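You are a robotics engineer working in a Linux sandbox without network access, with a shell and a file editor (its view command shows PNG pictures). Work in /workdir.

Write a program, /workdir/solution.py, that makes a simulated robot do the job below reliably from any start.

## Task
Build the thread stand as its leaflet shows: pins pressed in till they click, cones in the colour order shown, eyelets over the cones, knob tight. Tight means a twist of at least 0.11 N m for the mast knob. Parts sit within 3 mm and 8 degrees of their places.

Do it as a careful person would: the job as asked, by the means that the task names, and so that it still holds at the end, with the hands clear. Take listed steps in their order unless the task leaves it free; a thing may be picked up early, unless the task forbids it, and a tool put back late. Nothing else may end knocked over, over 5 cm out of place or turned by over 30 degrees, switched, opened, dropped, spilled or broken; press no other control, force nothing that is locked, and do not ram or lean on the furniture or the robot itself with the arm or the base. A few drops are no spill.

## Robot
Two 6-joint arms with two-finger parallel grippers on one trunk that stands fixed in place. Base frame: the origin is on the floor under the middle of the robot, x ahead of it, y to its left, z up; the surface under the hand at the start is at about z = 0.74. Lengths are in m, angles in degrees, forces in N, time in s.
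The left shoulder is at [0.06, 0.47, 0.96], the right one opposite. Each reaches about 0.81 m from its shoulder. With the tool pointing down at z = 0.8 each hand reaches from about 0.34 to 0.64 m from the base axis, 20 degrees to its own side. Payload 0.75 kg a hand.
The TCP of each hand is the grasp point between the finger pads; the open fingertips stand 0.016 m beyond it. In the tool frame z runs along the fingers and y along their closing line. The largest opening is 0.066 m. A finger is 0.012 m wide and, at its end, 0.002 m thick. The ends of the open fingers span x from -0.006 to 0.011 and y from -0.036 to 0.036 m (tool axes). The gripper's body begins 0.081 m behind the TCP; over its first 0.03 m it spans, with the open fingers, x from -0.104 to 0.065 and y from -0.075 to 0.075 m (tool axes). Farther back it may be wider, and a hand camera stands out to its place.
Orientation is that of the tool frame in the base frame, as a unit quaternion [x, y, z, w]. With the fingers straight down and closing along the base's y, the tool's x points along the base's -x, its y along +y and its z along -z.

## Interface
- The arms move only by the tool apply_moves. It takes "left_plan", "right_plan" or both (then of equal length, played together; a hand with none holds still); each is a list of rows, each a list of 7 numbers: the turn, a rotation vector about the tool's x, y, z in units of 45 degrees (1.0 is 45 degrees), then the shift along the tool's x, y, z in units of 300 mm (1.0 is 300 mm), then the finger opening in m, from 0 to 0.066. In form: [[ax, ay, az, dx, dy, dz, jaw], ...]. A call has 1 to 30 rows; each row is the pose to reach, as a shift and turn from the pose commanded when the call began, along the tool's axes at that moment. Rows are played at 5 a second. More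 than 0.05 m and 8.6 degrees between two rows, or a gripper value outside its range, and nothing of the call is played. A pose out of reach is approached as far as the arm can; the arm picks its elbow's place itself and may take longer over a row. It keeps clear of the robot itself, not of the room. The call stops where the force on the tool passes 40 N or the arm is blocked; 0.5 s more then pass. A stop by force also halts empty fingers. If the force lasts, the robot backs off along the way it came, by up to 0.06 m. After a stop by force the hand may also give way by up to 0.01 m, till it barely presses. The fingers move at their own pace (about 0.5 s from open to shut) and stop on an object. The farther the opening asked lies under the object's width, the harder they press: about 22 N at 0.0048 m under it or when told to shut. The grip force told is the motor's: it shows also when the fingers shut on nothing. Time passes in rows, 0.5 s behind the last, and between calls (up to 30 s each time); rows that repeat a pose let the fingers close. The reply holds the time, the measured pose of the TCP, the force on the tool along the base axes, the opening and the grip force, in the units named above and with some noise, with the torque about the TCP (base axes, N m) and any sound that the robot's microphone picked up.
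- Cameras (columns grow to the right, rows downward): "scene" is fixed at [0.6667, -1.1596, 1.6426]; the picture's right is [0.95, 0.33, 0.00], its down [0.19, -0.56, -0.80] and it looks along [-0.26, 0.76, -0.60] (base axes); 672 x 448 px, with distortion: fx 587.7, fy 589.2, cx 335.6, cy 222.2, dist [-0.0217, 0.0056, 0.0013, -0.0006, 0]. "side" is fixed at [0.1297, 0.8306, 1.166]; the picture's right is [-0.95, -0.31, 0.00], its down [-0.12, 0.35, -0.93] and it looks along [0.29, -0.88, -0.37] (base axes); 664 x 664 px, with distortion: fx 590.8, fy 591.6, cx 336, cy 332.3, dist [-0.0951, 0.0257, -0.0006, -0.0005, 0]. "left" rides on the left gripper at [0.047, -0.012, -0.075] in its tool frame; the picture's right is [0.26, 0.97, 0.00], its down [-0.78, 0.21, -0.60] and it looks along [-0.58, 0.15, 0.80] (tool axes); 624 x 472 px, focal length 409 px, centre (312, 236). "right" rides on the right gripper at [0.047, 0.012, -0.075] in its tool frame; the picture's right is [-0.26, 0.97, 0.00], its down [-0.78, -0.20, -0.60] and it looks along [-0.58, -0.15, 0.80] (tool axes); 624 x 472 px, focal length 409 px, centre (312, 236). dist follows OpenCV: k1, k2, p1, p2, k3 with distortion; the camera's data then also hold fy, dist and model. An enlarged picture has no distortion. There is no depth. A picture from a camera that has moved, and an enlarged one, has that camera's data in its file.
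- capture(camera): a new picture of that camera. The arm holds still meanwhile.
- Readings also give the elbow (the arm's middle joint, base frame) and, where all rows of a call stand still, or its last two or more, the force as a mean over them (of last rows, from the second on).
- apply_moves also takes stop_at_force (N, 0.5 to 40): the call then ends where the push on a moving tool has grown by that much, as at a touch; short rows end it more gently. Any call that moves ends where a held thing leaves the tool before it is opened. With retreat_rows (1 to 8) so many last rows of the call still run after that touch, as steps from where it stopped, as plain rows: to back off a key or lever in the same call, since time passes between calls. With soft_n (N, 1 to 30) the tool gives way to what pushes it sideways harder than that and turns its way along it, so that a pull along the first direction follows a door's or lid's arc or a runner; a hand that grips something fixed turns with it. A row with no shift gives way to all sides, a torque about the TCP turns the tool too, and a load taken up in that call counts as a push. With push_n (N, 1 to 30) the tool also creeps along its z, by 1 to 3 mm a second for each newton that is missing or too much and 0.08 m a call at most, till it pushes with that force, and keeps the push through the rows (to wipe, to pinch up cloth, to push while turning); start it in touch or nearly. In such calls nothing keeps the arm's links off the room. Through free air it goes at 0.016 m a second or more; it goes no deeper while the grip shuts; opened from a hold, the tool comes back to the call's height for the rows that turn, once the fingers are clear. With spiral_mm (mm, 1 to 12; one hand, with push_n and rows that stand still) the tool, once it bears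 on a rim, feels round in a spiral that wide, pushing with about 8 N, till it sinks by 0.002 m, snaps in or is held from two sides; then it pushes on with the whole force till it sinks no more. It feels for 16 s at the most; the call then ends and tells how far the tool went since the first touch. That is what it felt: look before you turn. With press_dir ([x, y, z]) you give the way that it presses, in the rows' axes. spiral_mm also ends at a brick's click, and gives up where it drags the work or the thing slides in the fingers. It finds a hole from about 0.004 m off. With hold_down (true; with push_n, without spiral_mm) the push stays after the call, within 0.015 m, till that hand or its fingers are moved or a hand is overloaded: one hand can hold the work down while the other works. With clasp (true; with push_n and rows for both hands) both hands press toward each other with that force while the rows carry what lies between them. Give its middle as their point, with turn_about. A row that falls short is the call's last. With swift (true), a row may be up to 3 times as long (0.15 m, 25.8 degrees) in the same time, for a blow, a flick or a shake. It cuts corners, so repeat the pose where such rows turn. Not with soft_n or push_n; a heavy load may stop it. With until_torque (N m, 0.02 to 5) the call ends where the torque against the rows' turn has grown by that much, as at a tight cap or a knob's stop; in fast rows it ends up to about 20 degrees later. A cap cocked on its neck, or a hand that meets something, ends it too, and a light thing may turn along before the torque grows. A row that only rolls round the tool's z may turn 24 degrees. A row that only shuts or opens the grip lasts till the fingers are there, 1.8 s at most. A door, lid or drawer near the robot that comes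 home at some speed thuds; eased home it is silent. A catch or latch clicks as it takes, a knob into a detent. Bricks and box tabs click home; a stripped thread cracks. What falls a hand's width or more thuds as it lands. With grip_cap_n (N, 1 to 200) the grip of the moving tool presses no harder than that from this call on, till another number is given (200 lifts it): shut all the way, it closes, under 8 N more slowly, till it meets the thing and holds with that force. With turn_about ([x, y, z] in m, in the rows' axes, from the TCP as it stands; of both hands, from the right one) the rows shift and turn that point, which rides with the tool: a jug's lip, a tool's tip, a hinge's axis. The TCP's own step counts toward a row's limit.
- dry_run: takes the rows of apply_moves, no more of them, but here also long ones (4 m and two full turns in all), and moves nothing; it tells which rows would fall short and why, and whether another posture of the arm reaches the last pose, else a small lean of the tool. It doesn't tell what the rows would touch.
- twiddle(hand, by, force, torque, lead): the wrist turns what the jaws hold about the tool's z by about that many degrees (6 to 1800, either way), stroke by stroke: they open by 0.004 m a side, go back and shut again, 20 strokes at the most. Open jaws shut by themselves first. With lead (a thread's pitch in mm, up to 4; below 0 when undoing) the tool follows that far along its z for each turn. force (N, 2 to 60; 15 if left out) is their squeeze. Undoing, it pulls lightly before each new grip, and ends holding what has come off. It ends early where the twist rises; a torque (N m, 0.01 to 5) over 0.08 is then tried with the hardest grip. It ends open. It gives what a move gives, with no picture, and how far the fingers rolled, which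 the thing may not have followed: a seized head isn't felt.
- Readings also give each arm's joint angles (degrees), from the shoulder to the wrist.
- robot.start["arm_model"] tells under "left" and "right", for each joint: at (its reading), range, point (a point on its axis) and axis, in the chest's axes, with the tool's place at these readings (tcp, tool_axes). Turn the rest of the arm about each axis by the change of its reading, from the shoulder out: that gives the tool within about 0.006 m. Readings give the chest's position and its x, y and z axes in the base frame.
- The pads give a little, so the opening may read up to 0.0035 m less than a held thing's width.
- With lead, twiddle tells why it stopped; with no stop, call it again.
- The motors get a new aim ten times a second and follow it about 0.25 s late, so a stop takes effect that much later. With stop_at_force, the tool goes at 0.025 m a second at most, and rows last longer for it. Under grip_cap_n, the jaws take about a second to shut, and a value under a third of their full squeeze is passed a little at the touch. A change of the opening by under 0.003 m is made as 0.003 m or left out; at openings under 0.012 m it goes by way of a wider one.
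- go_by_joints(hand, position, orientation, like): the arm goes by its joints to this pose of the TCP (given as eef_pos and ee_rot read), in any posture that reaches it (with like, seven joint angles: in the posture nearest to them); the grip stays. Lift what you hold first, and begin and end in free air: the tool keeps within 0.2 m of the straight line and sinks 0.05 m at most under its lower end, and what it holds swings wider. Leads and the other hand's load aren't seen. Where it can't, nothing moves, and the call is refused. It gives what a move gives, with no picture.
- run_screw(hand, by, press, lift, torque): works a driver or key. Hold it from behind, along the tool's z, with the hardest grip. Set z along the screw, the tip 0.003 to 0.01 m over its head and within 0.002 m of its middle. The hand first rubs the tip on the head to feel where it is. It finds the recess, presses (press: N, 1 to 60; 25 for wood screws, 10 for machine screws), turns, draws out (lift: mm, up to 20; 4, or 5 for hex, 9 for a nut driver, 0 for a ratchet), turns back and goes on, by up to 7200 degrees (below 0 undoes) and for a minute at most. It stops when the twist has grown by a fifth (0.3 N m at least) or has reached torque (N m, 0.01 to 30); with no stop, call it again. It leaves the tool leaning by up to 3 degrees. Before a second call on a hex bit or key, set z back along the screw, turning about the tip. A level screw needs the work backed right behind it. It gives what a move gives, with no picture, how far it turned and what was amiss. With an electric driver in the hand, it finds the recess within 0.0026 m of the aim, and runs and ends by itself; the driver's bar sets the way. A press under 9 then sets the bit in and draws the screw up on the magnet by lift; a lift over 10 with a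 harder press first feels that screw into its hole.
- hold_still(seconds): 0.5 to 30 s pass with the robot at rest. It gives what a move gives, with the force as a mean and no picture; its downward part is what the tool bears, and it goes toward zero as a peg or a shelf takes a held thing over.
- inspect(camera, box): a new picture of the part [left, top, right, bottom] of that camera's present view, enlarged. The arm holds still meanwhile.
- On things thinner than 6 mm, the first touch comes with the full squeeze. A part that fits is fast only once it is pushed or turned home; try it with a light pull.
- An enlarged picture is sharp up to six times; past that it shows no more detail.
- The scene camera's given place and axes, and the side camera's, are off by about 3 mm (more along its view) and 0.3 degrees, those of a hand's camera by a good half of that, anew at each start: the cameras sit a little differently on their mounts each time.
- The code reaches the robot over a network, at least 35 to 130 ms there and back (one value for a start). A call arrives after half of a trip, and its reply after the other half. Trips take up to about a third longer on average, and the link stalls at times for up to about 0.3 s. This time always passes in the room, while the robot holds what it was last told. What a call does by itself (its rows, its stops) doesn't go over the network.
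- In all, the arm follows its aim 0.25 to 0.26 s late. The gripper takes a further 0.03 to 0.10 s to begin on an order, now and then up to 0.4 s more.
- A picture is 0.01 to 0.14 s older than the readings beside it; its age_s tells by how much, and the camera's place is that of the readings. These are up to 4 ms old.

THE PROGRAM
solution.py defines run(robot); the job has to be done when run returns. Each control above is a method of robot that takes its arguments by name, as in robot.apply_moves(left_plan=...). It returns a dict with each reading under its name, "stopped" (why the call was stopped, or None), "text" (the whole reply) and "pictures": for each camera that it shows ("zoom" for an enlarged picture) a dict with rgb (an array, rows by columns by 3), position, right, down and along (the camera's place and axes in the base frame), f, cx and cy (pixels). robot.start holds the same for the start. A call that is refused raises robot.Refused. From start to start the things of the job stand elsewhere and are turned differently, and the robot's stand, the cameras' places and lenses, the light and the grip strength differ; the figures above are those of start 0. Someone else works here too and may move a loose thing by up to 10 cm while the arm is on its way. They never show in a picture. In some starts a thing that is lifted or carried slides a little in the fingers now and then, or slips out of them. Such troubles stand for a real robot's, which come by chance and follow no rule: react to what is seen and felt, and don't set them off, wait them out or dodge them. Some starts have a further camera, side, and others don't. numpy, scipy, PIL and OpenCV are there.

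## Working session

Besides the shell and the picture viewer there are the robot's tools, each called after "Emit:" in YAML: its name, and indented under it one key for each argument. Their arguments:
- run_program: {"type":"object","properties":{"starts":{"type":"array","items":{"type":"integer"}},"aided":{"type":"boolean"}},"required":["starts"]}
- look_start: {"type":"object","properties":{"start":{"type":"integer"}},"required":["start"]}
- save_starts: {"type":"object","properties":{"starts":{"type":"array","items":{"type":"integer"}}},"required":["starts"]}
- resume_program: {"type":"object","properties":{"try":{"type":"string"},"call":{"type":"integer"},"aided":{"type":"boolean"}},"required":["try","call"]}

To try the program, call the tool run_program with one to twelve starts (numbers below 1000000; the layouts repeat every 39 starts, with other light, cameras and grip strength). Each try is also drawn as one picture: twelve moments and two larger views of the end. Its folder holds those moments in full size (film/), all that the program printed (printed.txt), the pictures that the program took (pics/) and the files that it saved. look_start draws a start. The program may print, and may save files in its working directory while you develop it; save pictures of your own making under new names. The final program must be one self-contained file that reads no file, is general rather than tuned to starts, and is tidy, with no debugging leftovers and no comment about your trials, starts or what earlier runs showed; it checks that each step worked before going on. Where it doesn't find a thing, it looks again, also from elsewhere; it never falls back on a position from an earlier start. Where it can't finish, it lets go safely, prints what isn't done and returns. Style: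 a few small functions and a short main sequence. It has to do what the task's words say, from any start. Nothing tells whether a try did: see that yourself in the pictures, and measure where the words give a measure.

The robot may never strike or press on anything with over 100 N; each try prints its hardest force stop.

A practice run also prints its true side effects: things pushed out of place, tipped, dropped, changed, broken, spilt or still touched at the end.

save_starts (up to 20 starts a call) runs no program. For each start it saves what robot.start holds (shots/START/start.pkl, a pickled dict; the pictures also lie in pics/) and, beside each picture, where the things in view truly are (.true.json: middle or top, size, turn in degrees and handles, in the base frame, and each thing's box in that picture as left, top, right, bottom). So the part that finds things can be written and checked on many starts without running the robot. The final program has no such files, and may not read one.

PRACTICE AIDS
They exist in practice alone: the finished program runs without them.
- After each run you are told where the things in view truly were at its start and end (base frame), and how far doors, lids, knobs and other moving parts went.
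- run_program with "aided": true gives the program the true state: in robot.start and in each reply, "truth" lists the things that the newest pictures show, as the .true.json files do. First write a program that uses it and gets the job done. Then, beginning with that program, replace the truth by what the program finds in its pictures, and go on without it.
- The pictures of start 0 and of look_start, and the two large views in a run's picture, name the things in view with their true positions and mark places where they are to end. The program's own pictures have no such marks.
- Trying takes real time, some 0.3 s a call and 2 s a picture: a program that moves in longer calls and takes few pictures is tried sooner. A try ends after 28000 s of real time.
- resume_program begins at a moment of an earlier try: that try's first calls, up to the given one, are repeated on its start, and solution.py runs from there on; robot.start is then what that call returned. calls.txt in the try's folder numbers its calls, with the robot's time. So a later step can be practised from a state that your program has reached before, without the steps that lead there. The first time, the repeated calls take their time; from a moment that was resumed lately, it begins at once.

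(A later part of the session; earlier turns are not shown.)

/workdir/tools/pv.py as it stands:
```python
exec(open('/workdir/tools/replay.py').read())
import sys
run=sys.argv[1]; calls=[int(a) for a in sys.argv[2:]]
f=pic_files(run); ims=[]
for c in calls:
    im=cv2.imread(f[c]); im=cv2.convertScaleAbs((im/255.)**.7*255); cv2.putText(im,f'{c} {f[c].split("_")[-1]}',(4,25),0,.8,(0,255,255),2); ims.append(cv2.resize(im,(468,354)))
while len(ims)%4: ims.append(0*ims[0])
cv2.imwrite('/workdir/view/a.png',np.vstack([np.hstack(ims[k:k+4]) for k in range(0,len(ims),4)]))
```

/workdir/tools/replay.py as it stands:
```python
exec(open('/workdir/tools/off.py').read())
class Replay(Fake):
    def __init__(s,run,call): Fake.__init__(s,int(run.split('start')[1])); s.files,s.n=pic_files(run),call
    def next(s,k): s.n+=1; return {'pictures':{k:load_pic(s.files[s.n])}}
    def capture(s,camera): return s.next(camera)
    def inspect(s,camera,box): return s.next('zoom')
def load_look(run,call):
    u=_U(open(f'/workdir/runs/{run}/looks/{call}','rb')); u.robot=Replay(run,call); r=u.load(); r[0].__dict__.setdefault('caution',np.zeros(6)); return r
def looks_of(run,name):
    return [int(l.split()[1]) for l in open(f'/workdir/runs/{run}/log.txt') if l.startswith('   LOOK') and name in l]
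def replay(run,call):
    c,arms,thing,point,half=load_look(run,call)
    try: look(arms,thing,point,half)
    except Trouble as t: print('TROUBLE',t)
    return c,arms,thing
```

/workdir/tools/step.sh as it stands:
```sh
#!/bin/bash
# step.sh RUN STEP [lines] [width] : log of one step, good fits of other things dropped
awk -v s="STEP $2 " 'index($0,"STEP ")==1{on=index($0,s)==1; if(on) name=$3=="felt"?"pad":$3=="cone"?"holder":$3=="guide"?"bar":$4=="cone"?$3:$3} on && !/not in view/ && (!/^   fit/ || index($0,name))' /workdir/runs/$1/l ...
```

View /workdir/view/a.png

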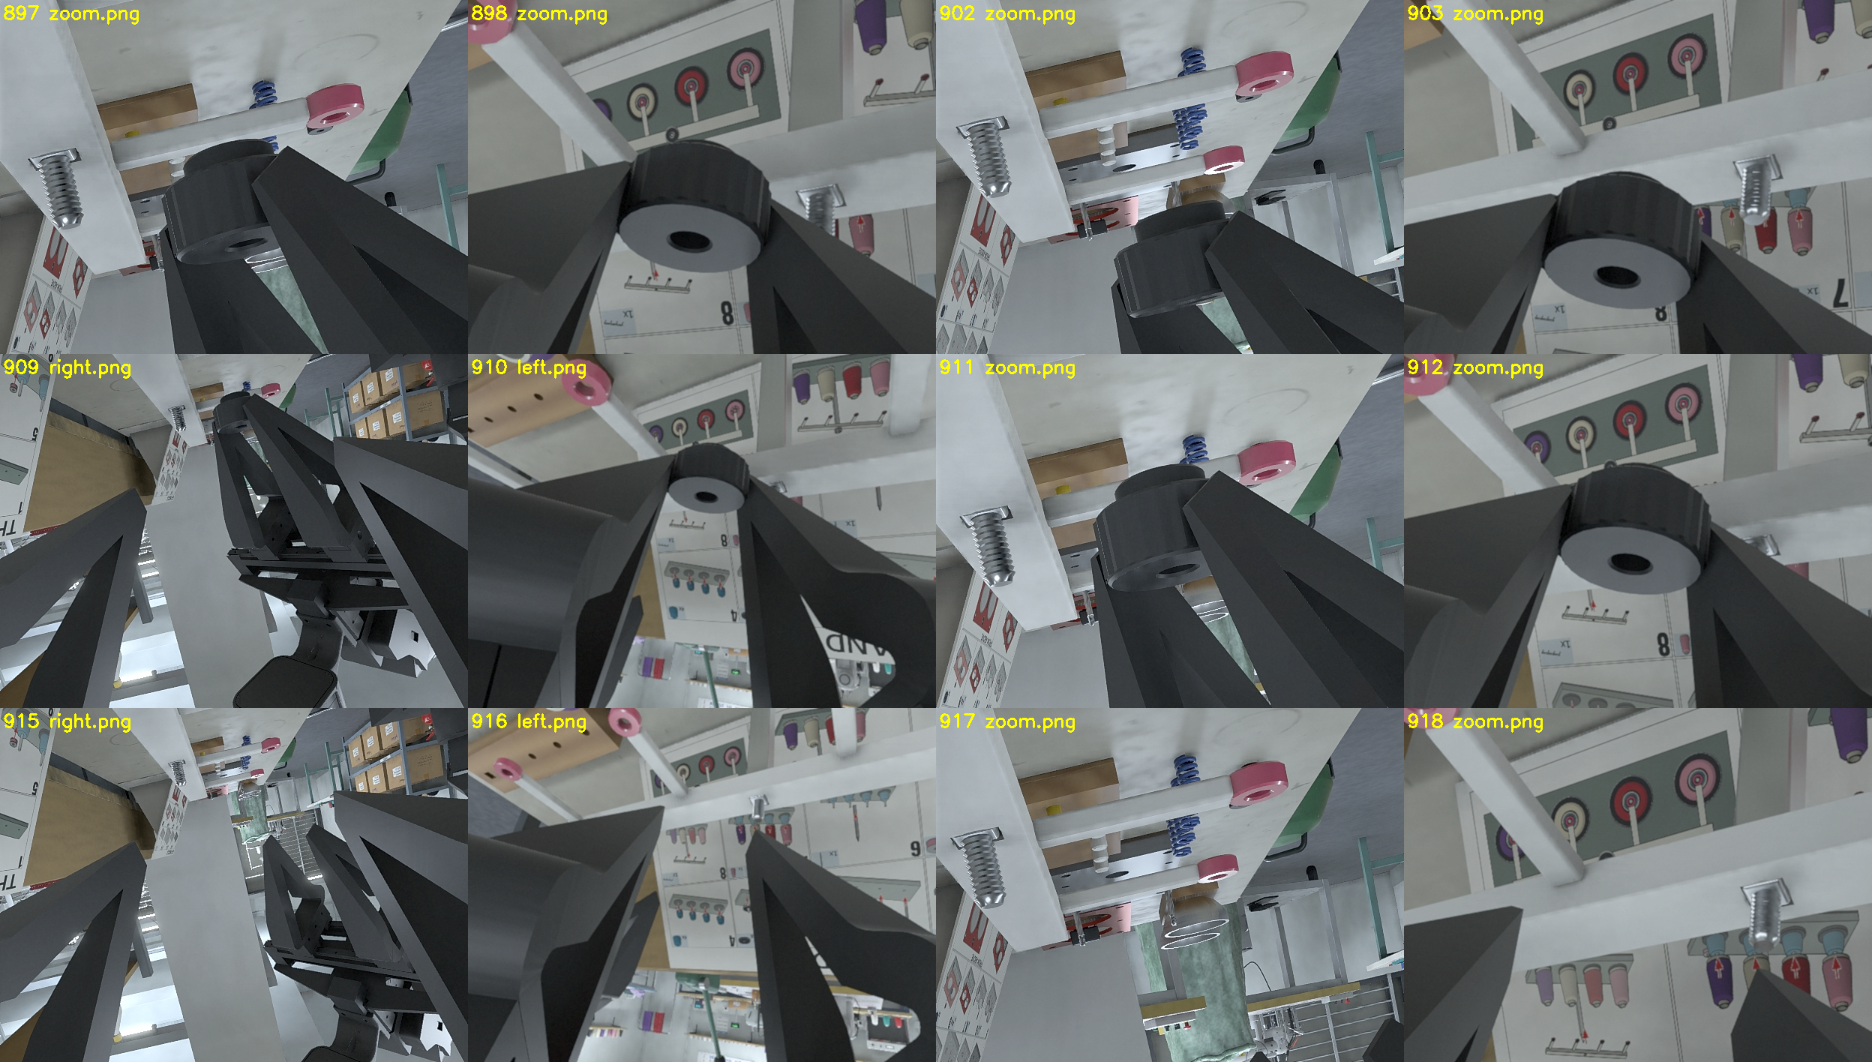

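```bash
cd /workdir; awk '/^STEP [0-9]+ mast/{on=1} on' runs/055_start82/log.txt | grep -v "not in view" | grep -E "STEP|PLAN|LOOK|where|watch| mast share| bar share|locate (guide|mast|base)" | sed -E 's/ +/ /g; s/\[ /[/g' | cut -c1-150 | awk '/STEP [0-9]+ guide/{on=1} on' | head -120
```

```text
STEP 19 guide bar cpu 322 wall 2915
PLAN guide bar at [381. 416. 740.] left cost 1.1 tilt 41 off 6 goal [0. 0. 200.]
 LOOK 842 guide bar
 fit 2515 l guide bar share 0.73 n 226 w 0.9 d [-0.5 -0.5 -0.3] [0. 0. 0.] sd [0.07 0.4 0.23 0.09 0.13 0.06] 
 fit 2516 l guide bar share 0.80 n 213 w 1.4 d [0.1 -0.6 -0.3] [-0.1 0.1 -0. ] sd [0.04 0.33 0.18 0.06 0.12 0.03] 
 fit 2517 l guide bar share 0.76 n 225 w 0.2 d [-0. 0. -0.] [-0. -0. -0.] sd [0.06 0.3 0.17 0.06 0.11 0.05] 
 fit 2518 l guide bar share 0.79 n 213 w 0.8 d [0.1 -0.3 -0.1] [-0. 0. -0.] sd [0.04 0.28 0.15 0.05 0.1 0.03] 
 locate guide bar [0.76 0.79] own [2.4 -3.2 -0.2 -0.1 0. 0. ]
 watch right merit 1.94 az -110 el 27 dist 0.26
 LOOK 851 guide bar
 fit 2519 r mast share 0.74 n 245 w 2.6 d [1. -1.2 0.5] [0.1 0.3 0.2] sd [0.51 1.14 0.88 0.2 0.13 0.64] 
 fit 2520 r mast share 0.55 n 55 w 3.1 d [0.7 2. -1. ] [-0.1 -0. -0.5] sd [0.43 0.72 0.47 0.18 0.11 0.48] 
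 fit 2521 r guide bar share 0.82 n 151 w 1.2 d [0.2 3.2 -0.4] [0.4 0.2 0.2] sd [0.22 0.39 0.23 0.1 0.22 0.12] 
 fit 2522 l guide bar share 0.94 n 64 w 3.5 d [0.7 -1.4 0.4] [-0.2 -0. -0.2] sd [0.04 0.19 0.1 0.07 0.12 0.05] 
 fit 2523 r guide bar share 0.55 n 111 w 1.5 d [0.1 0.5 -0.2] [0. 0.1 0. ] sd [0.17 0.39 0.18 0.07 0.1 0.07] 
 fit 2524 l guide bar share 0.85 n 101 w 2.6 d [0.1 -0.7 -0.3] [-0.1 -0. -0. ] sd [0.03 0.12 0.06 0.06 0.09 0.04] 
 fit 2525 r guide bar share 0.87 n 150 w 0.7 d [0. 0.4 -0.1] [0.1 -0. 0.1] sd [0.15 0.3 0.17 0.08 0.16 0.1 ] 
 fit 2526 l guide bar share 0.95 n 63 w 1.4 d [0.1 -0.4 -0. ] [-0.1 0. -0.1] sd [0.04 0.16 0.08 0.06 0.11 0.05] 
 fit 2527 r guide bar share 0.57 n 111 w 1.0 d [0. 0.3 -0.1] [0. 0. -0.] sd [0.16 0.34 0.16 0.06 0.09 0.06] 
 fit 2528 l guide bar share 0.87 n 101 w 1.4 d [0.1 -0.3 -0.1] [-0. -0.1 -0. ] sd [0.03 0.11 0.06 0.05 0.08 0.04] 
 locate guide bar [0.87 0.95 0.57 0.87] own [0.9 0.8 -0.5 0.2 0.1 -0.1]
 where guide bar [-1.8 3.4 37.8] lean [-0.1 0.2] yaw 0.3 sd [0.29 0.63 0.37] own [0.9 0.8 -0.5 0.2 0.1 -0.1]
 LOOK 860 guide bar
 fit 2529 r mast share 0.80 n 173 w 1.7 d [1. 1.6 -2.8] [0.1 0. 0.2] sd [0.37 0.78 0.98 0.23 0.11 0.59] 
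 fit 2530 r mast share 0.34 n 33 w 1.7 d [0.3 0.8 -1.3] [-0. -0.1 0. ] sd [0.36 0.7 0.82 0.22 0.1 0.47] FAIL
 fit 2531 r guide bar share 0.82 n 151 w 0.8 d [-0.3 0.5 -0.5] [0.1 0. -0. ] sd [0.16 0.39 0.23 0.13 0.24 0.12] 
 fit 2532 l guide bar share 0.93 n 63 w 1.7 d [-0.2 -0.3 0.6] [-0.1 0.1 -0. ] sd [0.04 0.16 0.08 0.07 0.13 0.05] 
 fit 2533 r guide bar share 0.80 n 136 w 1.9 d [-0.2 0.1 -0.2] [0.1 0.1 0. ] sd [0.15 0.37 0.2 0.06 0.11 0.05] 
 fit 2534 l guide bar share 0.31 n 86 w 1.1 d [-0.1 -0.1 0. ] [0. 0. 0.] sd [0.06 0.23 0.1 0.05 0.11 0.05] FAIL
 fit 2535 r guide bar share 0.83 n 151 w 0.4 d [0. -0.1 0.1] [0. -0. 0.] sd [0.13 0.31 0.19 0.11 0.17 0.1 ] 
 fit 2536 l guide bar share 0.88 n 63 w 0.8 d [-0. 0.1 -0. ] [-0. 0. -0.] sd [0.04 0.15 0.07 0.06 0.11 0.05] 
 fit 2537 r guide bar share 0.76 n 136 w 1.5 d [-0.1 0.1 -0.1] [0. 0. 0.] sd [0.14 0.35 0.19 0.06 0.1 0.05] 
 fit 2538 l guide bar share 0.35 n 85 w 1.2 d [-0.1 -0.1 -0. ] [0. 0. 0.] sd [0.05 0.21 0.09 0.05 0.1 0.05] FAIL
 locate guide bar [0.83 0.88 0.76 0. ] own [1.2 0.4 -0.9 0.3 0.1 -0.2]
 fit 2539 r guide bar share 0.81 n 151 w 0.6 d [-0.3 0.5 -0.5] [0.1 0. -0. ] sd [0.18 0.41 0.25 0.13 0.25 0.12] 
 fit 2540 l guide bar share 0.90 n 64 w 1.4 d [-0.2 -0.2 0.6] [-0.1 0. -0. ] sd [0.04 0.16 0.08 0.07 0.13 0.05] 
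 fit 2541 r guide bar share 0.80 n 136 w 1.9 d [-0.2 0.1 -0.2] [0.1 0.1 0. ] sd [0.15 0.37 0.2 0.06 0.11 0.05] 
 fit 2542 l guide bar share 0.32 n 85 w 1.1 d [-0.1 -0.1 -0. ] [0. 0. -0.] sd [0.05 0.23 0.1 0.05 0.11 0.05] FAIL
 fit 2543 r guide bar share 0.83 n 151 w 0.4 d [0. -0.1 0.1] [0. -0. 0.] sd [0.13 0.31 0.19 0.11 0.17 0.1 ] 
 fit 2544 l guide bar share 0.91 n 63 w 0.8 d [-0. 0.1 -0. ] [-0. 0. -0.] sd [0.04 0.15 0.07 0.06 0.11 0.05] 
 fit 2545 r guide bar share 0.75 n 136 w 1.5 d [-0.1 0.1 -0.1] [0. 0. 0.] sd [0.14 0.35 0.19 0.06 0.1 0.05] 
 fit 2546 l guide bar share 0.33 n 85 w 1.1 d [-0.1 -0.1 0. ] [0. 0. 0.] sd [0.05 0.21 0.09 0.05 0.1 0.05] FAIL
 locate guide bar [0.83 0.91 0.75 0. ] own [1.2 0.4 -0.9 0.3 0.1 -0.2]
 fit 2547 l guide bar share 0.00 n 65 w 6.1 d [-1.7 -26.4 -0.3] [1.7 -2.8 0.6] sd [0.09 0.55 0.11 0.07 0.44 0.05] FAIL
 fit 2548 r guide bar share 0.91 n 126 w 2.1 d [0.9 3.8 -2.3] [1.1 -1.3 0.7] sd [0.22 0.57 0.29 0.22 0.29 0.17] 
 fit 2549 l guide bar share 0.57 n 102 w 2.0 d [0. -0.3 1. ] [0. -0.2 0. ] sd [0.07 0.41 0.13 0.15 0.17 0.1 ] 
 fit 2550 r guide bar share 0.75 n 150 w 3.5 d [0.1 0.6 0. ] [-0.4 0.3 -0.3] sd [0.17 0.39 0.25 0.1 0.14 0.07] 
 fit 2551 l guide bar share 0.46 n 101 w 3.8 d [-0.4 -0.1 -1.9] [0.5 0. -0.1] sd [0.09 0.7 0.17 0.27 0.26 0.17] 
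 fit 2552 r guide bar share 0.00 n 124 w 6.7 d [0.6 0.8 1. ] [-0.2 0. 0.1] sd [0.15 0.43 0.24 0.15 0.18 0.11] FAIL
 fit 2553 l guide bar share 0.08 n 102 w 0.6 d [0.1 -0. -0. ] [-0.1 -0. -0.1] sd [0.08 0.68 0.22 0.24 0.24 0.14] FAIL
 fit 2554 r guide bar share 0.00 n 148 w 8.1 d [0.6 0.8 1.2] [-0.6 0.3 -0.1] sd [0.18 0.46 0.28 0.13 0.2 0.09] FAIL
 locate guide bar [0. 0. 0. 0.46] own [5.7 1.1 -0.5 -0.9 1.3 0.4]
 where guide bar [-1.5 0.5 10.4] lean [0.2 0.4] yaw -0.1 sd [0.35 0.81 0.35] own [1.2 0.4 -0.9 0.3 0.1 -0.2]
 LOOK 867 guide bar
 fit 2555 r mast share 0.62 n 159 w 1.4 d [1.3 3.4 -5.4] [-0. -0.1 0.6] sd [0.35 0.71 0.92 0.27 0.12 0.69] 
 fit 2556 l mast share 0.65 n 23 w 0.4 d [0.1 -0.5 -0.9] [0.1 -0. -0. ] sd [0.46 0.66 0.41 0.19 0.11 0.69] 
 fit 2557 r mast share 0.66 n 39 w 1.0 d [0.7 1.7 -2.7] [-0.1 -0. 0. ] sd [0.26 0.53 0.47 0.16 0.08 0.4 ] 
 fit 2558 l mast share 0.79 n 19 w 2.2 d [-0.1 -0.7 -1.2] [0.1 -0.1 -0.1] sd [0.43 0.63 0.32 0.15 0.1 0.4 ] 
 fit 2559 r guide bar share 0.86 n 222 w 1.5 d [-0.3 0.7 -1.8] [-0.4 -0.1 -0.5] sd [0.21 0.58 0.36 0.12 0.29 0.09] 
 fit 2560 l guide bar share 0.74 n 216 w 1.8 d [-0.1 -0.7 0.8] [-0.1 0.1 0.1] sd [0.06 0.31 0.21 0.09 0.2 0.05] 
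 fit 2561 r guide bar share 0.83 n 222 w 2.0 d [0.1 0.5 -0.6] [0. 0.1 -0. ] sd [0.14 0.39 0.23 0.08 0.15 0.05] 
 fit 2562 l guide bar share 0.78 n 241 w 1.7 d [0.1 -0.3 -0.3] [-0.1 0.2 -0. ] sd [0.04 0.25 0.15 0.07 0.13 0.03] 
 fit 2563 r guide bar share 0.83 n 223 w 0.6 d [0.2 0.2 -0.1] [0. -0. -0.] sd [0.14 0.36 0.23 0.06 0.12 0.06] 
 fit 2564 l guide bar share 0.75 n 218 w 1.0 d [-0.1 -0.1 0.1] [-0. -0. 0.] sd [0.06 0.29 0.17 0.06 0.12 0.04] 
 fit 2565 r guide bar share 0.82 n 223 w 1.4 d [0. 0.4 -0.3] [0. 0. 0.] sd [0.14 0.36 0.21 0.06 0.1 0.05] 
 fit 2566 l guide bar share 0.79 n 242 w 1.2 d [0. -0.3 -0.2] [-0. 0.1 -0. ] sd [0.03 0.24 0.13 0.06 0.1 0.03] 
 locate guide bar [0.83 0.75 0.82 0.79] own [-0.5 0.2 -1.7 -0.4 0.3 -0.5]
 where guide bar [-0.5 0.2 -1.7] lean [0.3 0.4] yaw -0.5 sd [0.14 0.32 0.32] own [-0.5 0.2 -1.7 -0.4 0.3 -0.5]
STEP 20 knob cpu 330 wall 3024
PLAN knob at [371. 112. 740.] left cost 0.3 tilt 33 off 0 goal [0. 0. 218.]
 LOOK 874 knob
 locate base [0. 0.41] own [-16.3 49.3 -0. 0.1 -0. 2. ]
 locate base [0.52 0.62] own [-47.8 47.6 -0. 0.1 -0. 2.1]
 locate base [0.56 0.59] own [-47.7 36.2 -0. 0.1 -0. 2.1]
 watch right merit 1.89 az -86 el 13 dist 0.16
 LOOK 884 knob
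 fit 2586 r mast share 0.34 n 112 w 4.1 d [2.6 -7.4 13.9] [0. 0.3 0.4] sd [0.63 0.87 0.22 0.2 0.17 0.88] FAIL
 fit 2587 l mast share 0.71 n 14 w 2.1 d [2.4 -0.5 -8.7] [-0.2 0. 0.1] sd [0.96 0.78 1.14 0.2 0.2 1.08] 
 fit 2588 r mast share 0.18 n 94 w 3.8 d [1.7 -9. 13.5] [0.2 0.2 -0.1] sd [0.62 0.69 0.1 0.16 0.17 1. ] FAIL
 fit 2589 l mast share 0.37 n 19 w 2.6 d [1.8 -0.7 -6.7] [-0. 0. 0.] sd [0.93 0.77 1.06 0.2 0.2 1.08] FAIL
 fit 2590 r guide bar share 0.32 n 283 w 1.6 d [-0.6 0.3 0.5] [0.5 -0.3 -0.6] sd [0.24 0.6 0.24 0.14 0.36 0.19] FAIL
 fit 2591 l guide bar share 0.25 n 183 w 0.5 d [-0.1 0.2 -0.1] [-0. -0. -0.3] sd [0.37 0.33 0.38 0.16 0.41 0.18] FAIL
 fit 2592 r guide bar share 0.33 n 232 w 2.0 d [0.7 -0. 0.7] [0.5 -0.5 1.1] sd [0.17 0.58 0.28 0.11 0.25 0.11] FAIL
 fit 2593 l guide bar share 0.29 n 175 w 1.9 d [0.4 0.3 -0.5] [0.3 -0.2 0. ] sd [0.34 0.31 0.34 0.39 0.35 0.4 ] FAIL
 where knob [-0.7 1.1 20.2] lean [-0.7 1.9] yaw -39.7 sd [0.9 0.59 0.45] own [0.5 0.2 -0.8 1.2 -1.4 -0.8]
 LOOK 894 knob
 fit 2618 l mast share 0.35 n 35 w 1.6 d [0.6 0. -2.9] [-0.1 -0.2 1.1] sd [0.78 0.62 0.94 0.2 0.2 0.63] FAIL
 fit 2619 l mast share 0.36 n 22 w 1.6 d [1. -0.8 -4.8] [0. -0.1 1.4] sd [1.04 0.78 1.9 0.23 0.27 0.59] FAIL
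 fit 2620 r guide bar share 0.21 n 163 w 2.4 d [-2.4 0.8 0.4] [0.1 -0.6 -1.1] sd [0.29 0.81 0.31 0.24 0.4 0.28] FAIL
 fit 2621 l guide bar share 0.23 n 144 w 3.9 d [-1.6 3.3 -0.9] [-0.7 -0.6 -1.5] sd [0.36 0.39 0.37 0.17 0.49 0.22] FAIL
 fit 2622 r guide bar share 0.22 n 152 w 4.1 d [-4.1 1.8 0.9] [-0.1 -1. -0.8] sd [0.17 0.75 0.26 0.18 0.39 0.15] FAIL
 fit 2623 l guide bar share 0.30 n 144 w 1.2 d [-0.3 0. -0.4] [-0.3 -0.2 1.5] sd [0.28 0.48 0.32 0.53 0.39 0.48] FAIL
 where knob [-0.1 -0.8 4.3] lean [1.8 -2.3] yaw -40.4 sd [1.15 1. 0.43] own [-0.7 0.3 -2.8 0.7 1.6 -0.5]
 LOOK 899 knob
 fit 2648 r mast share 0.28 n 57 w 3.1 d [-0.3 -4.9 8.4] [-0.3 -0.6 1.2] sd [0.66 0.89 0.32 0.31 0.18 1.37] FAIL
 fit 2649 r mast share 0.38 n 39 w 1.9 d [-0.5 -0.2 0.7] [-0.2 -0.5 0. ] sd [0.65 0.82 0.22 0.27 0.17 1.28] FAIL
 fit 2650 l mast share 0.45 n 15 w 1.4 d [1.5 -0.9 -6.4] [-0.1 -0. 0. ] sd [0.91 0.8 1.43 0.24 0.3 1.78] 
 fit 2651 r guide bar share 0.33 n 281 w 2.1 d [-1.7 0.9 0.3] [0.6 -0.8 -0.2] sd [0.25 0.64 0.25 0.15 0.38 0.16] FAIL
 fit 2652 l guide bar share 0.34 n 178 w 1.4 d [0.2 -0.5 -0.1] [0.7 -0. 0.5] sd [0.36 0.35 0.36 0.15 0.43 0.18] FAIL
 fit 2653 r guide bar share 0.30 n 253 w 3.1 d [2.7 -1.1 0.4] [0.6 0.9 -4.8] sd [0.23 0.62 0.29 0.12 0.28 0.14] FAIL
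 fit 2654 l guide bar share 0.40 n 160 w 0.7 d [0. -0.1 0.1] [0.2 -0.3 -0.1] sd [0.34 0.34 0.33 0.46 0.35 0.46] 
 where knob [0.6 -1.5 19. ] lean [-1.5 2.2] yaw -39.8 sd [0.58 0.4 0.36] own [-1. 0.4 -2.3 0.9 -1. -0.6]
 LOOK 908 knob
 fit 2679 r mast share 0.36 n 31 w 4.3 d [-0.1 -2.8 5.3] [0.1 -0.9 -1.4] sd [0.66 0.86 0.37 0.27 0.18 1.37] FAIL
 fit 2680 l mast share 0.21 n 57 w 1.0 d [0.1 0.3 0.3] [-0.1 -0.1 -1.2] sd [0.66 0.55 0.65 0.17 0.22 0.79] FAIL
 fit 2681 r mast share 0.38 n 26 w 1.2 d [-0. -1.2 2. ] [-0.1 -0.2 0.4] sd [0.66 0.87 0.32 0.26 0.18 1.4 ] FAIL
 fit 2682 l mast share 0.32 n 28 w 1.2 d [-0.4 -0.1 0.7] [-0.1 -0.1 1.8] sd [0.64 0.68 0.65 0.17 0.23 0.89] FAIL
 fit 2683 r guide bar share 0.17 n 144 w 4.3 d [-3.5 0. 0.6] [0.7 -0.6 1.2] sd [0.14 0.74 0.23 0.27 0.33 0.17] FAIL
 fit 2684 l guide bar share 0.19 n 145 w 1.2 d [0.6 -0.6 0.2] [0.3 0.1 -0.1] sd [0.33 0.4 0.34 0.17 0.39 0.22] FAIL
 fit 2685 r guide bar share 0.14 n 110 w 3.9 d [-1.2 1.7 1.2] [0.6 0.7 -2.6] sd [0.13 0.68 0.2 0.27 0.35 0.19] FAIL
 fit 2686 l guide bar share 0.30 n 129 w 1.4 d [0.7 0.3 0.1] [-0.3 0.1 1.5] sd [0.31 0.31 0.36 0.34 0.39 0.39] FAIL
 where knob [-0.2 0. -0.8] lean [2. -2.2] yaw -39.6 sd [0.93 0.9 0.36] own [-0.8 0.4 -2.4 0.2 1.6 -0.6]
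 LOOK 914 knob
 fit 2711 r mast share 0.48 n 40 w 2.9 d [0.5 -6.4 10.8] [-0.1 -0.4 0.9] sd [0.63 0.77 0.19 0.25 0.17 1.32] 
 fit 2712 l mast share 0.13 n 30 w 0.6 d [0.1 -0.3 -0.5] [0.1 0. 0.2] sd [0.83 0.74 0.89 0.21 0.17 1.28] FAIL
 fit 2713 r mast share 0.24 n 42 w 2.7 d [0.5 -6.8 10.8] [0.1 0.1 -0.5] sd [0.59 0.75 0.12 0.21 0.16 0.88] FAIL
 fit 2714 r guide bar share 0.27 n 227 w 0.9 d [0.3 -0. -0. ] [-0. -0.2 -1.3] sd [0.22 0.7 0.28 0.22 0.39 0.18] FAIL
 fit 2715 l guide bar share 0.29 n 199 w 2.7 d [1. 0.2 0.6] [0.9 -0.1 -0.3] sd [0.33 0.37 0.37 0.17 0.44 0.18] FAIL
 fit 2716 r guide bar share 0.29 n 196 w 3.3 d [0.2 -0. 0.2] [0.8 -0.2 -7. ] sd [0.18 0.65 0.23 0.12 0.23 0.11] FAIL
 fit 2717 l guide bar share 0.39 n 129 w 2.7 d [1.2 0.5 -0.1] [0. -0.7 1.4] sd [0.29 0.34 0.38 0.57 0.34 0.45] FAIL
```

```bash
cd /workdir; awk '/^STEP 21 knob/{on=1} /LOOK 954/{on=0} on' runs/055_start89/log.txt | grep -v "not in view" | grep -E "STEP|PLAN|LOOK|where|watch| mast share| bar share|locate|settle|lower|wind|wound" | sed -E 's/ +/ /g; s/\[ /[/g; s/ sd \[[^]]*\]//; s/ M \[[^]]*\]//' | cut -c1-150; python tools/pv.py 055_start89 916 917 921 922 923 924 929 930 934 935 938 939 946 947 955 956
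```

```text
STEP 21 knob cpu 397 wall 3062
PLAN knob at [377. 168. 740.] left cost 0.5 tilt 41 off 0 goal [0. 0. 218.]
 LOOK 904 knob
 locate base [0. 0.] own [-11.6 11.3 -0. -0. -0.1 -0.3]
 locate base [0.45 0. ] own [-19.2 12. -0. -0. -0.1 -5. ]
 locate base [0.45 0. ] own [-19.2 12. -0. -0. -0.1 -5. ]
 locate knob [0.86 0.84] own [-2.5 -3.3 0.4 -0. -0. 0.8]
1567.9 l settle p [374. 162.5 774.9] err [0.3 -1. 1. ] [-0.2 -0.2 -0.3] F [-3. 4.5 1.7] gap 0.0403 0.1 
1569.2 l lower 2.3 p [374.4 164.1 763.7] err [0.7 0.6 2.3] [-0.1 0. 0.1] F [-2.7 4.5 2.5] gap 0.0403 0.0 
1570.0 l lower 0.8 p [375.2 163.2 762.2] err [1.5 -0.3 0.8] [0.1 -0. 0.1] F [-1.8 5.2 2.3] gap 0.0403 0.1 
 watch right merit 1.71 az -109 el 21 dist 0.21
 LOOK 913 knob
 fit 2666 r mast share 0.47 n 73 w 3.3 d [2.3 -17.6 7.5] [0. 0.1 0.4] 
 fit 2667 l mast share 0.12 n 91 w 2.6 d [-2.8 3. 11.9] [-0.1 0. 0.1] FAIL
 fit 2668 r mast share 0.26 n 60 w 2.7 d [-1.4 -3.9 10.1] [-0.1 0.1 0.3] FAIL
 fit 2669 l mast share 0.21 n 45 w 1.6 d [-0.7 -1.7 3.3] [-0. -0.1 0. ] FAIL
 fit 2670 r guide bar share 0.42 n 222 w 4.3 d [1.2 2.8 1.2] [1.3 0. 2.5] 
 fit 2671 l guide bar share 0.15 n 177 w 2.3 d [1.3 1. 0.8] [0. -0. 0.2] FAIL
 fit 2672 r guide bar share 0.32 n 188 w 1.1 d [-0.1 0.2 -0.1] [0. -0.1 0. ] FAIL
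 fit 2673 l guide bar share 0.09 n 142 w 0.8 d [-0.4 -0.1 -0.2] [0. -0.1 -0.1] FAIL
 locate knob [0. 0.89 0. 0.78] own [-0.4 0.7 -1.2 0.1 1.1 0. ]
 locate knob [0.53 0.83 0.5 0.75] own [-0.3 0.8 -1.2 -0.7 1.4 0.6]
 locate knob [0.52 0.83 0.48 0.75] own [-0.3 0.8 -1.3 -0.7 1.4 0.6]
 where knob [-3.8 12.2 20.5] lean [0.4 -1.6] yaw -36.8 own [-0.3 0.8 -1.2 -0.7 1.4 0.6]
1587.9 l settle p [545.5 25. 990.6] err [0.4 -0.8 -0.7] [-0.5 0.1 -0. ] F [0.4 -0.3 2. ] gap 0.023 13.6 
1589.7 l settle p [545.1 25.7 991.7] err [-0. -0.2 0.4] [0.4 -0.1 0.2] F [-0.4 -1.3 1.4] gap 0.023 13.6 
1590.9 l lower -1.1 p [544.8 25.6 982.2] err [-0.3 -0.3 -1.1] [0. -0.3 -0.4] F [1.6 -2.1 2.7] gap 0.023 13.6 
 LOOK 920 knob
 fit 2698 r mast share 0.46 n 61 w 1.2 d [-0.2 0. 0.5] [-0.1 0. 0.9] 
 fit 2699 l mast share 0.33 n 40 w 2.5 d [0.9 -2.8 -4.1] [0. -0. 0.3] FAIL
 fit 2700 l mast share 0.22 n 31 w 0.5 d [0.1 0.3 0.4] [0. -0. 0.1] FAIL
 fit 2701 r guide bar share 0.37 n 139 w 1.9 d [0.6 1. 0.1] [-0.2 0. -0.4] FAIL
 fit 2702 l guide bar share 0.37 n 201 w 4.1 d [1.4 0.1 1. ] [-0.5 0.6 2.9] FAIL
 fit 2703 r guide bar share 0.24 n 80 w 1.7 d [-0.1 0. 0.1] [0.2 -0.2 -2.6] FAIL
 fit 2704 l guide bar share 0.36 n 169 w 4.5 d [1.7 1.9 0.9] [-0.4 -0.1 3.9] FAIL
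 locate knob [0.7 0.88 0.68 0.82] own [0.8 0.3 -1.3 -0.2 1.2 0.4]
 where knob [-1.3 -0.9 -0.6] lean [-0.3 0.4] yaw -37.5 own [0.8 0.3 -1.3 -0.2 1.2 0.4]
 LOOK 926 knob
 fit 2713 r mast share 0.24 n 124 w 3.1 d [-2.6 -8.4 14.3] [-0.1 0.2 -0.2] FAIL
 fit 2714 r guide bar share 0.57 n 223 w 4.9 d [3.9 0.3 0. ] [0.1 0.9 2. ] 
 fit 2715 l guide bar share 0.59 n 236 w 4.2 d [0.2 0.5 -0.2] [-0.2 -0.1 0.4] 
 fit 2716 r guide bar share 0.40 n 177 w 1.2 d [-0. 0.1 0. ] [0. 0. -0.1] 
 fit 2717 l guide bar share 0.41 n 172 w 2.4 d [-0.4 -0.1 0.1] [-0.1 -0.2 0. ] 
 locate knob [0.73 0.79 0.69 0.59] own [-3.2 -3.1 -5.6 0.1 -0.7 0.7]
 where knob [-3.2 -3.1 -5.6] lean [-0.7 -0.1] yaw 0.7 own [-3.2 -3.1 -5.6 0.1 -0.7 0.7]
STEP tighten cpu 405 wall 3160
 LOOK 933 knob
 fit 2726 l mast share 0.23 n 88 w 3.4 d [-6.8 -1.7 14.1] [0.3 0.1 -0.7] FAIL
 fit 2727 l mast share 0.19 n 87 w 4.0 d [-7.2 -2.5 14.3] [0.4 0. 0. ] FAIL
 fit 2728 l guide bar share 0.56 n 164 w 3.1 d [1.1 -0.3 -0.3] [-0.9 0.1 -0.3] 
 fit 2729 l guide bar share 0.45 n 193 w 2.7 d [1.3 0.3 -0.5] [-0. 0.3 0. ] 
 locate knob [0. 0.] own [0. 0. 0. 0. 0. 0.]
 locate knob [0.82 0.75] own [-2. -3.5 -5.6 0.8 -0.8 -0.8]
 LOOK 937 knob
 fit 2738 l mast share 0.56 n 37 w 3.7 d [-0.2 -1.5 -0.1] [0.5 0.1 0.3] 
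 fit 2739 l mast share 0.53 n 40 w 1.1 d [0.1 -0.7 -0.3] [-0.2 0. -0.1] 
 fit 2740 l guide bar share 0.54 n 143 w 2.4 d [0.4 0.2 -0.5] [-0.5 -0.5 -0.4] 
 fit 2741 l guide bar share 0.55 n 214 w 0.7 d [0.2 0. -0.1] [-0.1 -0. -0.2] 
 locate knob [0.71 0.77] own [-2.9 -0.9 -5.1 0.7 -1.4 -0.8]
1617.5 l settle p [546.7 19.8 977.5] err [-0.3 -0.7 -0.7] [-0.3 -0.1 0.2] F [-4.4 5.4 -0.9] gap 0.04 0.0 
1623.1 l wind from p [547.9 20.9 976.2] err [1. 0.4 -2. ] [-0.2 0.1 0.2] F [-3.63 5.05 0.24] gap 0.0271 10.9 
1628.7 l wound {} h 0.9 skew 3.5 p [555.4 30.2 978.6] err [4. 4.9 3.9] [-0.1 -0.2 0.2] F [-11.6 9.6 0.8] gap 0.0225 10.3 
 LOOK 945 knob
 fit 2746 l mast share 0.31 n 43 w 2.3 d [1.7 0.6 -4.8] [-0.3 -0.2 1.1] FAIL
 fit 2747 l mast share 0.34 n 45 w 2.4 d [1.5 0.4 -4.6] [-0.3 -0.2 1.2] FAIL
 fit 2748 l guide bar share 0.30 n 135 w 0.9 d [0.1 0.5 -0.2] [-0.1 0.1 1.1] FAIL
 fit 2749 l guide bar share 0.30 n 203 w 1.1 d [0.2 0.8 -0.2] [-0.3 0.1 0.6] FAIL
 locate knob [0. 0.] own [-2.9 -0.9 -5.1 0.7 -1.4 -0.8]
 locate knob [0.56 0.52] own [6.9 6.8 13.5 -0.6 -2.8 0.6]
 locate knob [0.55 0.44] own [6.3 6.8 13.5 -0.8 -2.3 -1.1]
1643.4 l settle p [558.5 28. 992.7] err [0.2 -0.2 -3.9] [0.4 0.2 -0.4] F [-2.9 2.8 0.4] gap 0.0396 0.1 
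1645.1 l settle p [558. 27.2 995.7] err [-0.3 -1.1 -0.9] [-0.3 0.1 0.2] F [1.8 -2.8 1.5] gap 0.0396 0.2 
1647.7 l wind from p [558.4 27.9 992.8] err [0.1 -0.3 -3.8] [0. 0.1 0.2] F [-0.36 0. 0.59] gap 0.0 9.1 
1653.1 l wound {} h 19.5 skew 3.4 p [563.3 35.1 995.8] err [0.6 2. 4.5] [-0.3 -0.5 -0.1] F [-9.3 5.3 -0.7] gap 0.0 9.6 
```

View /workdir/view/a.png

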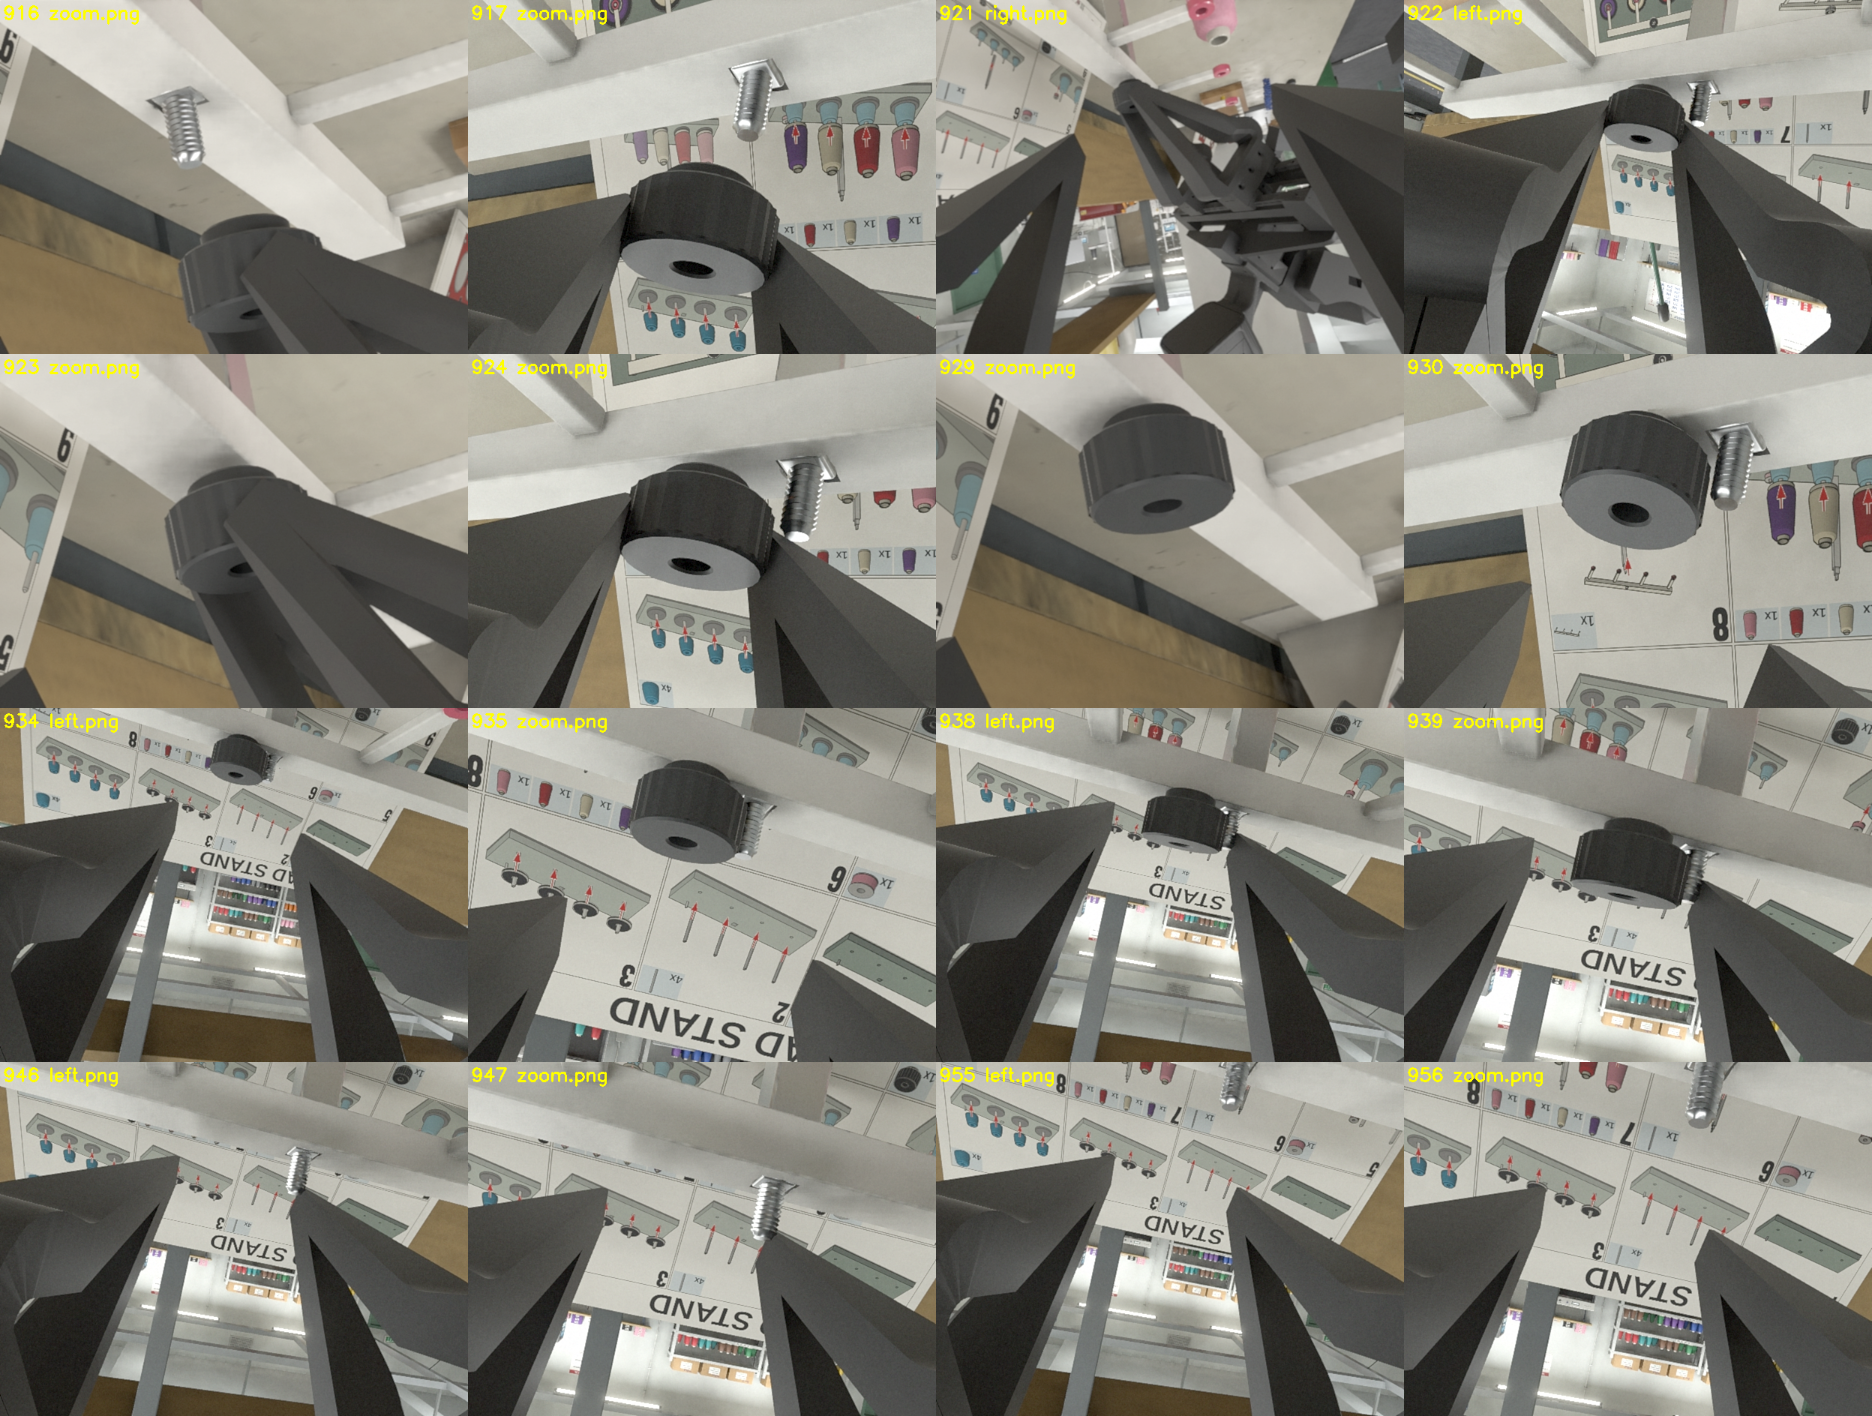

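```bash
cd /workdir; bash tools/step.sh 055_start94 8 400 190 | grep -v "^ fit" | head -60; grep -n "LOOK.*pad" runs/055_start94/log.txt | tail -8
```

```text
STEP 8 pad cpu 159 wall 1277
PLAN pad at [305. -316. 740.] right cost 0.2 tilt 12 off 0 goal [0. 0. 18.]
 LOOK 285 pad
 locate pad [0.79 0.81] own [1.9 -0.4 -0.2 0.1 0. 0.5]
475.0 r settle p [300.2 -320.8 769.8] err [-5.4 -3. -2.3] [-0.4 0.8 -0.1] F [1.3 0.4 2.] gap 0.0637 0.0 
476.6 r settle p [304.1 -317.4 771.1] err [-1.4 0.4 -0.9] [-0.3 -0.1 -0.] F [0.4 -0.5 1.5] gap 0.0637 0.1 
478.2 r settle p [304.2 -317.6 771.6] err [-1.3 0.2 -0.5] [0.1 -0.1 -0.2] F [1. -0.4 1.4] gap 0.0637 0.0 
479.6 r lower 2.5 p [307.8 -317. 762.1] err [2.2 0.8 2.5] [0.1 -0.1 -0.4] F [-3.5 -1.9 1.9] gap 0.0637 0.0 
480.5 r lower 1.3 p [307.3 -317.6 760.9] err [1.7 0.2 1.3] [-0.1 0. -0.3] F [1. 0.3 1.3] gap 0.0637 0.1 
481.7 r gripped p [306.1 -318.6 760.1] F [1.07 0.64 2.22] gap 0.0541 6.7 
 watch left merit 2.60 az 89 el 16 dist 0.23
 LOOK 296 pad
 locate base [0.72 0.56 0.75 0.42] own [2.7 23.6 -0.2 0. -0. -1.1]
 locate base [0.72 0.59 0.76 0.41] own [2.4 23.6 -0.2 0. -0. -1.1]
 locate base [0.72 0.59 0.74 0.41] own [2.4 23.6 -0.2 0. -0. -1.1]
 locate pad [0.69 0. 0.58 0.] own [-3.9 0.6 0.1 -0.3 -1.4 0.6]
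 locate pad [0.44 0. 0. 0.] own [2.4 0.1 5. -2.4 -10.9 0.3]
 locate pad [0.49 0.57 0. 0.64] own [-0.8 -0.4 -2.6 2.2 5.5 -1.]
 where pad [3.6 0.4 101.1] lean [-0.8 -1.3] yaw 39.4 own [-3.9 0.6 0.1 -0.3 -1.4 0.6]
499.6 r settle p [451.1 -105.8 871.9] err [1.8 0.6 2.5] [0.1 -0.2 0.1] F [0.6 1.1 2.1] gap 0.0518 2.5 
501.4 r settle p [448.7 -106.1 868.8] err [-0.6 0.3 -0.5] [0.1 0. 0.1] F [0.8 0.3 1.2] gap 0.0518 3.0 
502.6 r lower 2.7 p [449.3 -105.5 861.] err [-0. 1. 2.7] [0.2 0. 0.] F [1.1 0.1 3.7] gap 0.0518 2.3 
503.4 r lower 2.3 p [449.5 -105.9 860.6] err [0.1 0.6 2.3] [0.1 -0.1 -0.1] F [-0.4 0.1 3.1] gap 0.0509 3.1 
504.3 r lower 0.5 p [448.5 -106.5 858.9] err [-0.8 0. 0.5] [-0.1 0.2 -0.] F [-0.6 0.3 3.6] gap 0.0509 3.3 
 LOOK 305 pad
 locate base [0.69 0.6 0.8 0.62] own [2.4 23.2 -0.2 0. -0. -1.]
 locate base [0.69 0.58 0.78 0.59] own [2.4 23.2 -0.2 0. -0. -1.]
 locate base [0.68 0.63 0.79 0.57] own [2.3 23.1 -0.2 0. -0. -1.]
 locate pad [0. 0.53 0. 0.57] own [-7.1 -0.2 -6.3 0.9 0.5 0.6]
 locate pad [0. 0.51 0. 0.49] own [-7.1 -0.3 -6.5 3.4 0.4 1.3]
 locate pad [0. 0.48 0. 0.55] own [-8.5 -1.3 -2.2 0.3 -5.2 1.]
 where pad [0.9 1.1 83.4] lean [0.9 2.2] yaw 39.7 own [-7.1 -0.2 -6.3 0.9 0.5 0.6]
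 LOOK 310 pad
 locate base [0.76 0.63 0.73 0.6] own [2.2 23.1 -0.2 0. -0. -1.]
 locate pad [0. 0.53 0. 0.48] own [-6.8 -0.3 -6.7 2.7 6.2 0.1]
 locate pad [0. 0.53 0. 0.54] own [-8.7 -1.3 -1.7 4.2 1.3 0.2]
 locate pad [0. 0.58 0. 0.56] own [-8.8 -1.3 -1.7 4.1 1.3 0.2]
 where pad [-2.5 1.6 98.8] lean [3.1 4.9] yaw 40.0 own [-6.8 -0.3 -6.7 2.7 6.2 0.1]
514.5 r settle p [445.9 -108.3 872.8] err [-0.7 0.4 -0.9] [0.1 -0. 0.1] F [1.4 0.6 2.7] gap 0.0509 3.4 
 LOOK 315 pad
 locate base [0.72 0.64 0.76 0.55] own [2.2 23. -0.2 0. -0. -1.]
 locate base [0.72 0.68 0.75 0.48] own [2.2 23. -0.2 0. -0. -1.]
 locate base [0.73 0. 0.74 0.54] own [2.9 23.3 -0.2 0. -0. -1.2]
 locate pad [0. 0.65 0. 0.66] own [-6.8 -0.8 -3.3 4.8 6.9 0.3]
 locate pad [0. 0.55 0. 0.48] own [-6.8 -0.4 -6.8 4.8 3.2 -0.1]
 locate pad [0. 0.49 0. 0.52] own [-6.8 -0.4 -6.8 5.3 3.2 -0.3]
 where pad [-0.4 1.5 95.6] lean [-0.7 1.8] yaw 39.2 own [-6.8 -0.8 -3.3 4.8 6.9 0.3]
521.5 r settle p [446.4 -109.7 866.2] err [0.3 0.2 1.3] [-0.1 -0. 0.] F [1.4 0.9 1.7] gap 0.0509 2.7 
522.7 r lower 1.5 p [446.5 -109. 855.3] err [0.4 0.8 1.5] [-0. -0.1 0.3] F [-0.1 1.2 4.] gap 0.0509 3.0 
 LOOK 321 pad
 locate base [0.63 0.78 0.66 0.69] own [2. 22.6 -0.2 0. -0. -1.1]
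 locate base [0.64 0.81 0.68 0.69] own [2. 22.6 -0.2 0. -0. -1.1]
 locate base [0.65 0.81 0.67 0.7] own [1.9 22.6 -0.2 0. -0. -1.1]
 locate pad [0. 0.58 0. 0.59] own [-7.3 -0.5 -5.5 4.9 4.4 0.2]
 locate pad [0. 0.54 0. 0.54] own [-9.1 -1.3 -1.2 5. -0.8 0.2]
 locate pad [0. 0.56 0. 0.55] own [-9.1 -1.4 -1.4 4.6 -0.6 0.5]
 where pad [0.5 1.3 80.1] lean [-2. -1.4] yaw 40.5 own [-7.3 -0.5 -5.5 4.9 4.4 0.2]
528.0 r lower 23.1 p [446.7 -109.9 842.9] err [0.6 -0.2 23.1] [-0.2 -0.1 0.2] F [-4.7 -4.9 0.5] gap 0.0509 3.2 
529.4 r lower 11.2 p [446.5 -109.6 831.] err [0.4 0.1 11.2] [-0.3 0.1 0.2] F [-0.7 0.4 2.7] gap 0.0509 3.8 
530.6 r lower -0.1 p [446.7 -109.4 819.7] err [0.7 0.2 -0.1] [-0.2 0.2 -0.1] F [0.1 0.7 1.7] gap 0.0509 2.8 
2694:   LOOK 607 felt pad
2722:   LOOK 616 felt pad
2777:   LOOK 625 felt pad
2813:   LOOK 635 felt pad
2852:   LOOK 642 felt pad
2880:   LOOK 652 felt pad
2910:   LOOK 658 felt pad
2951:   LOOK 668 felt pad
```

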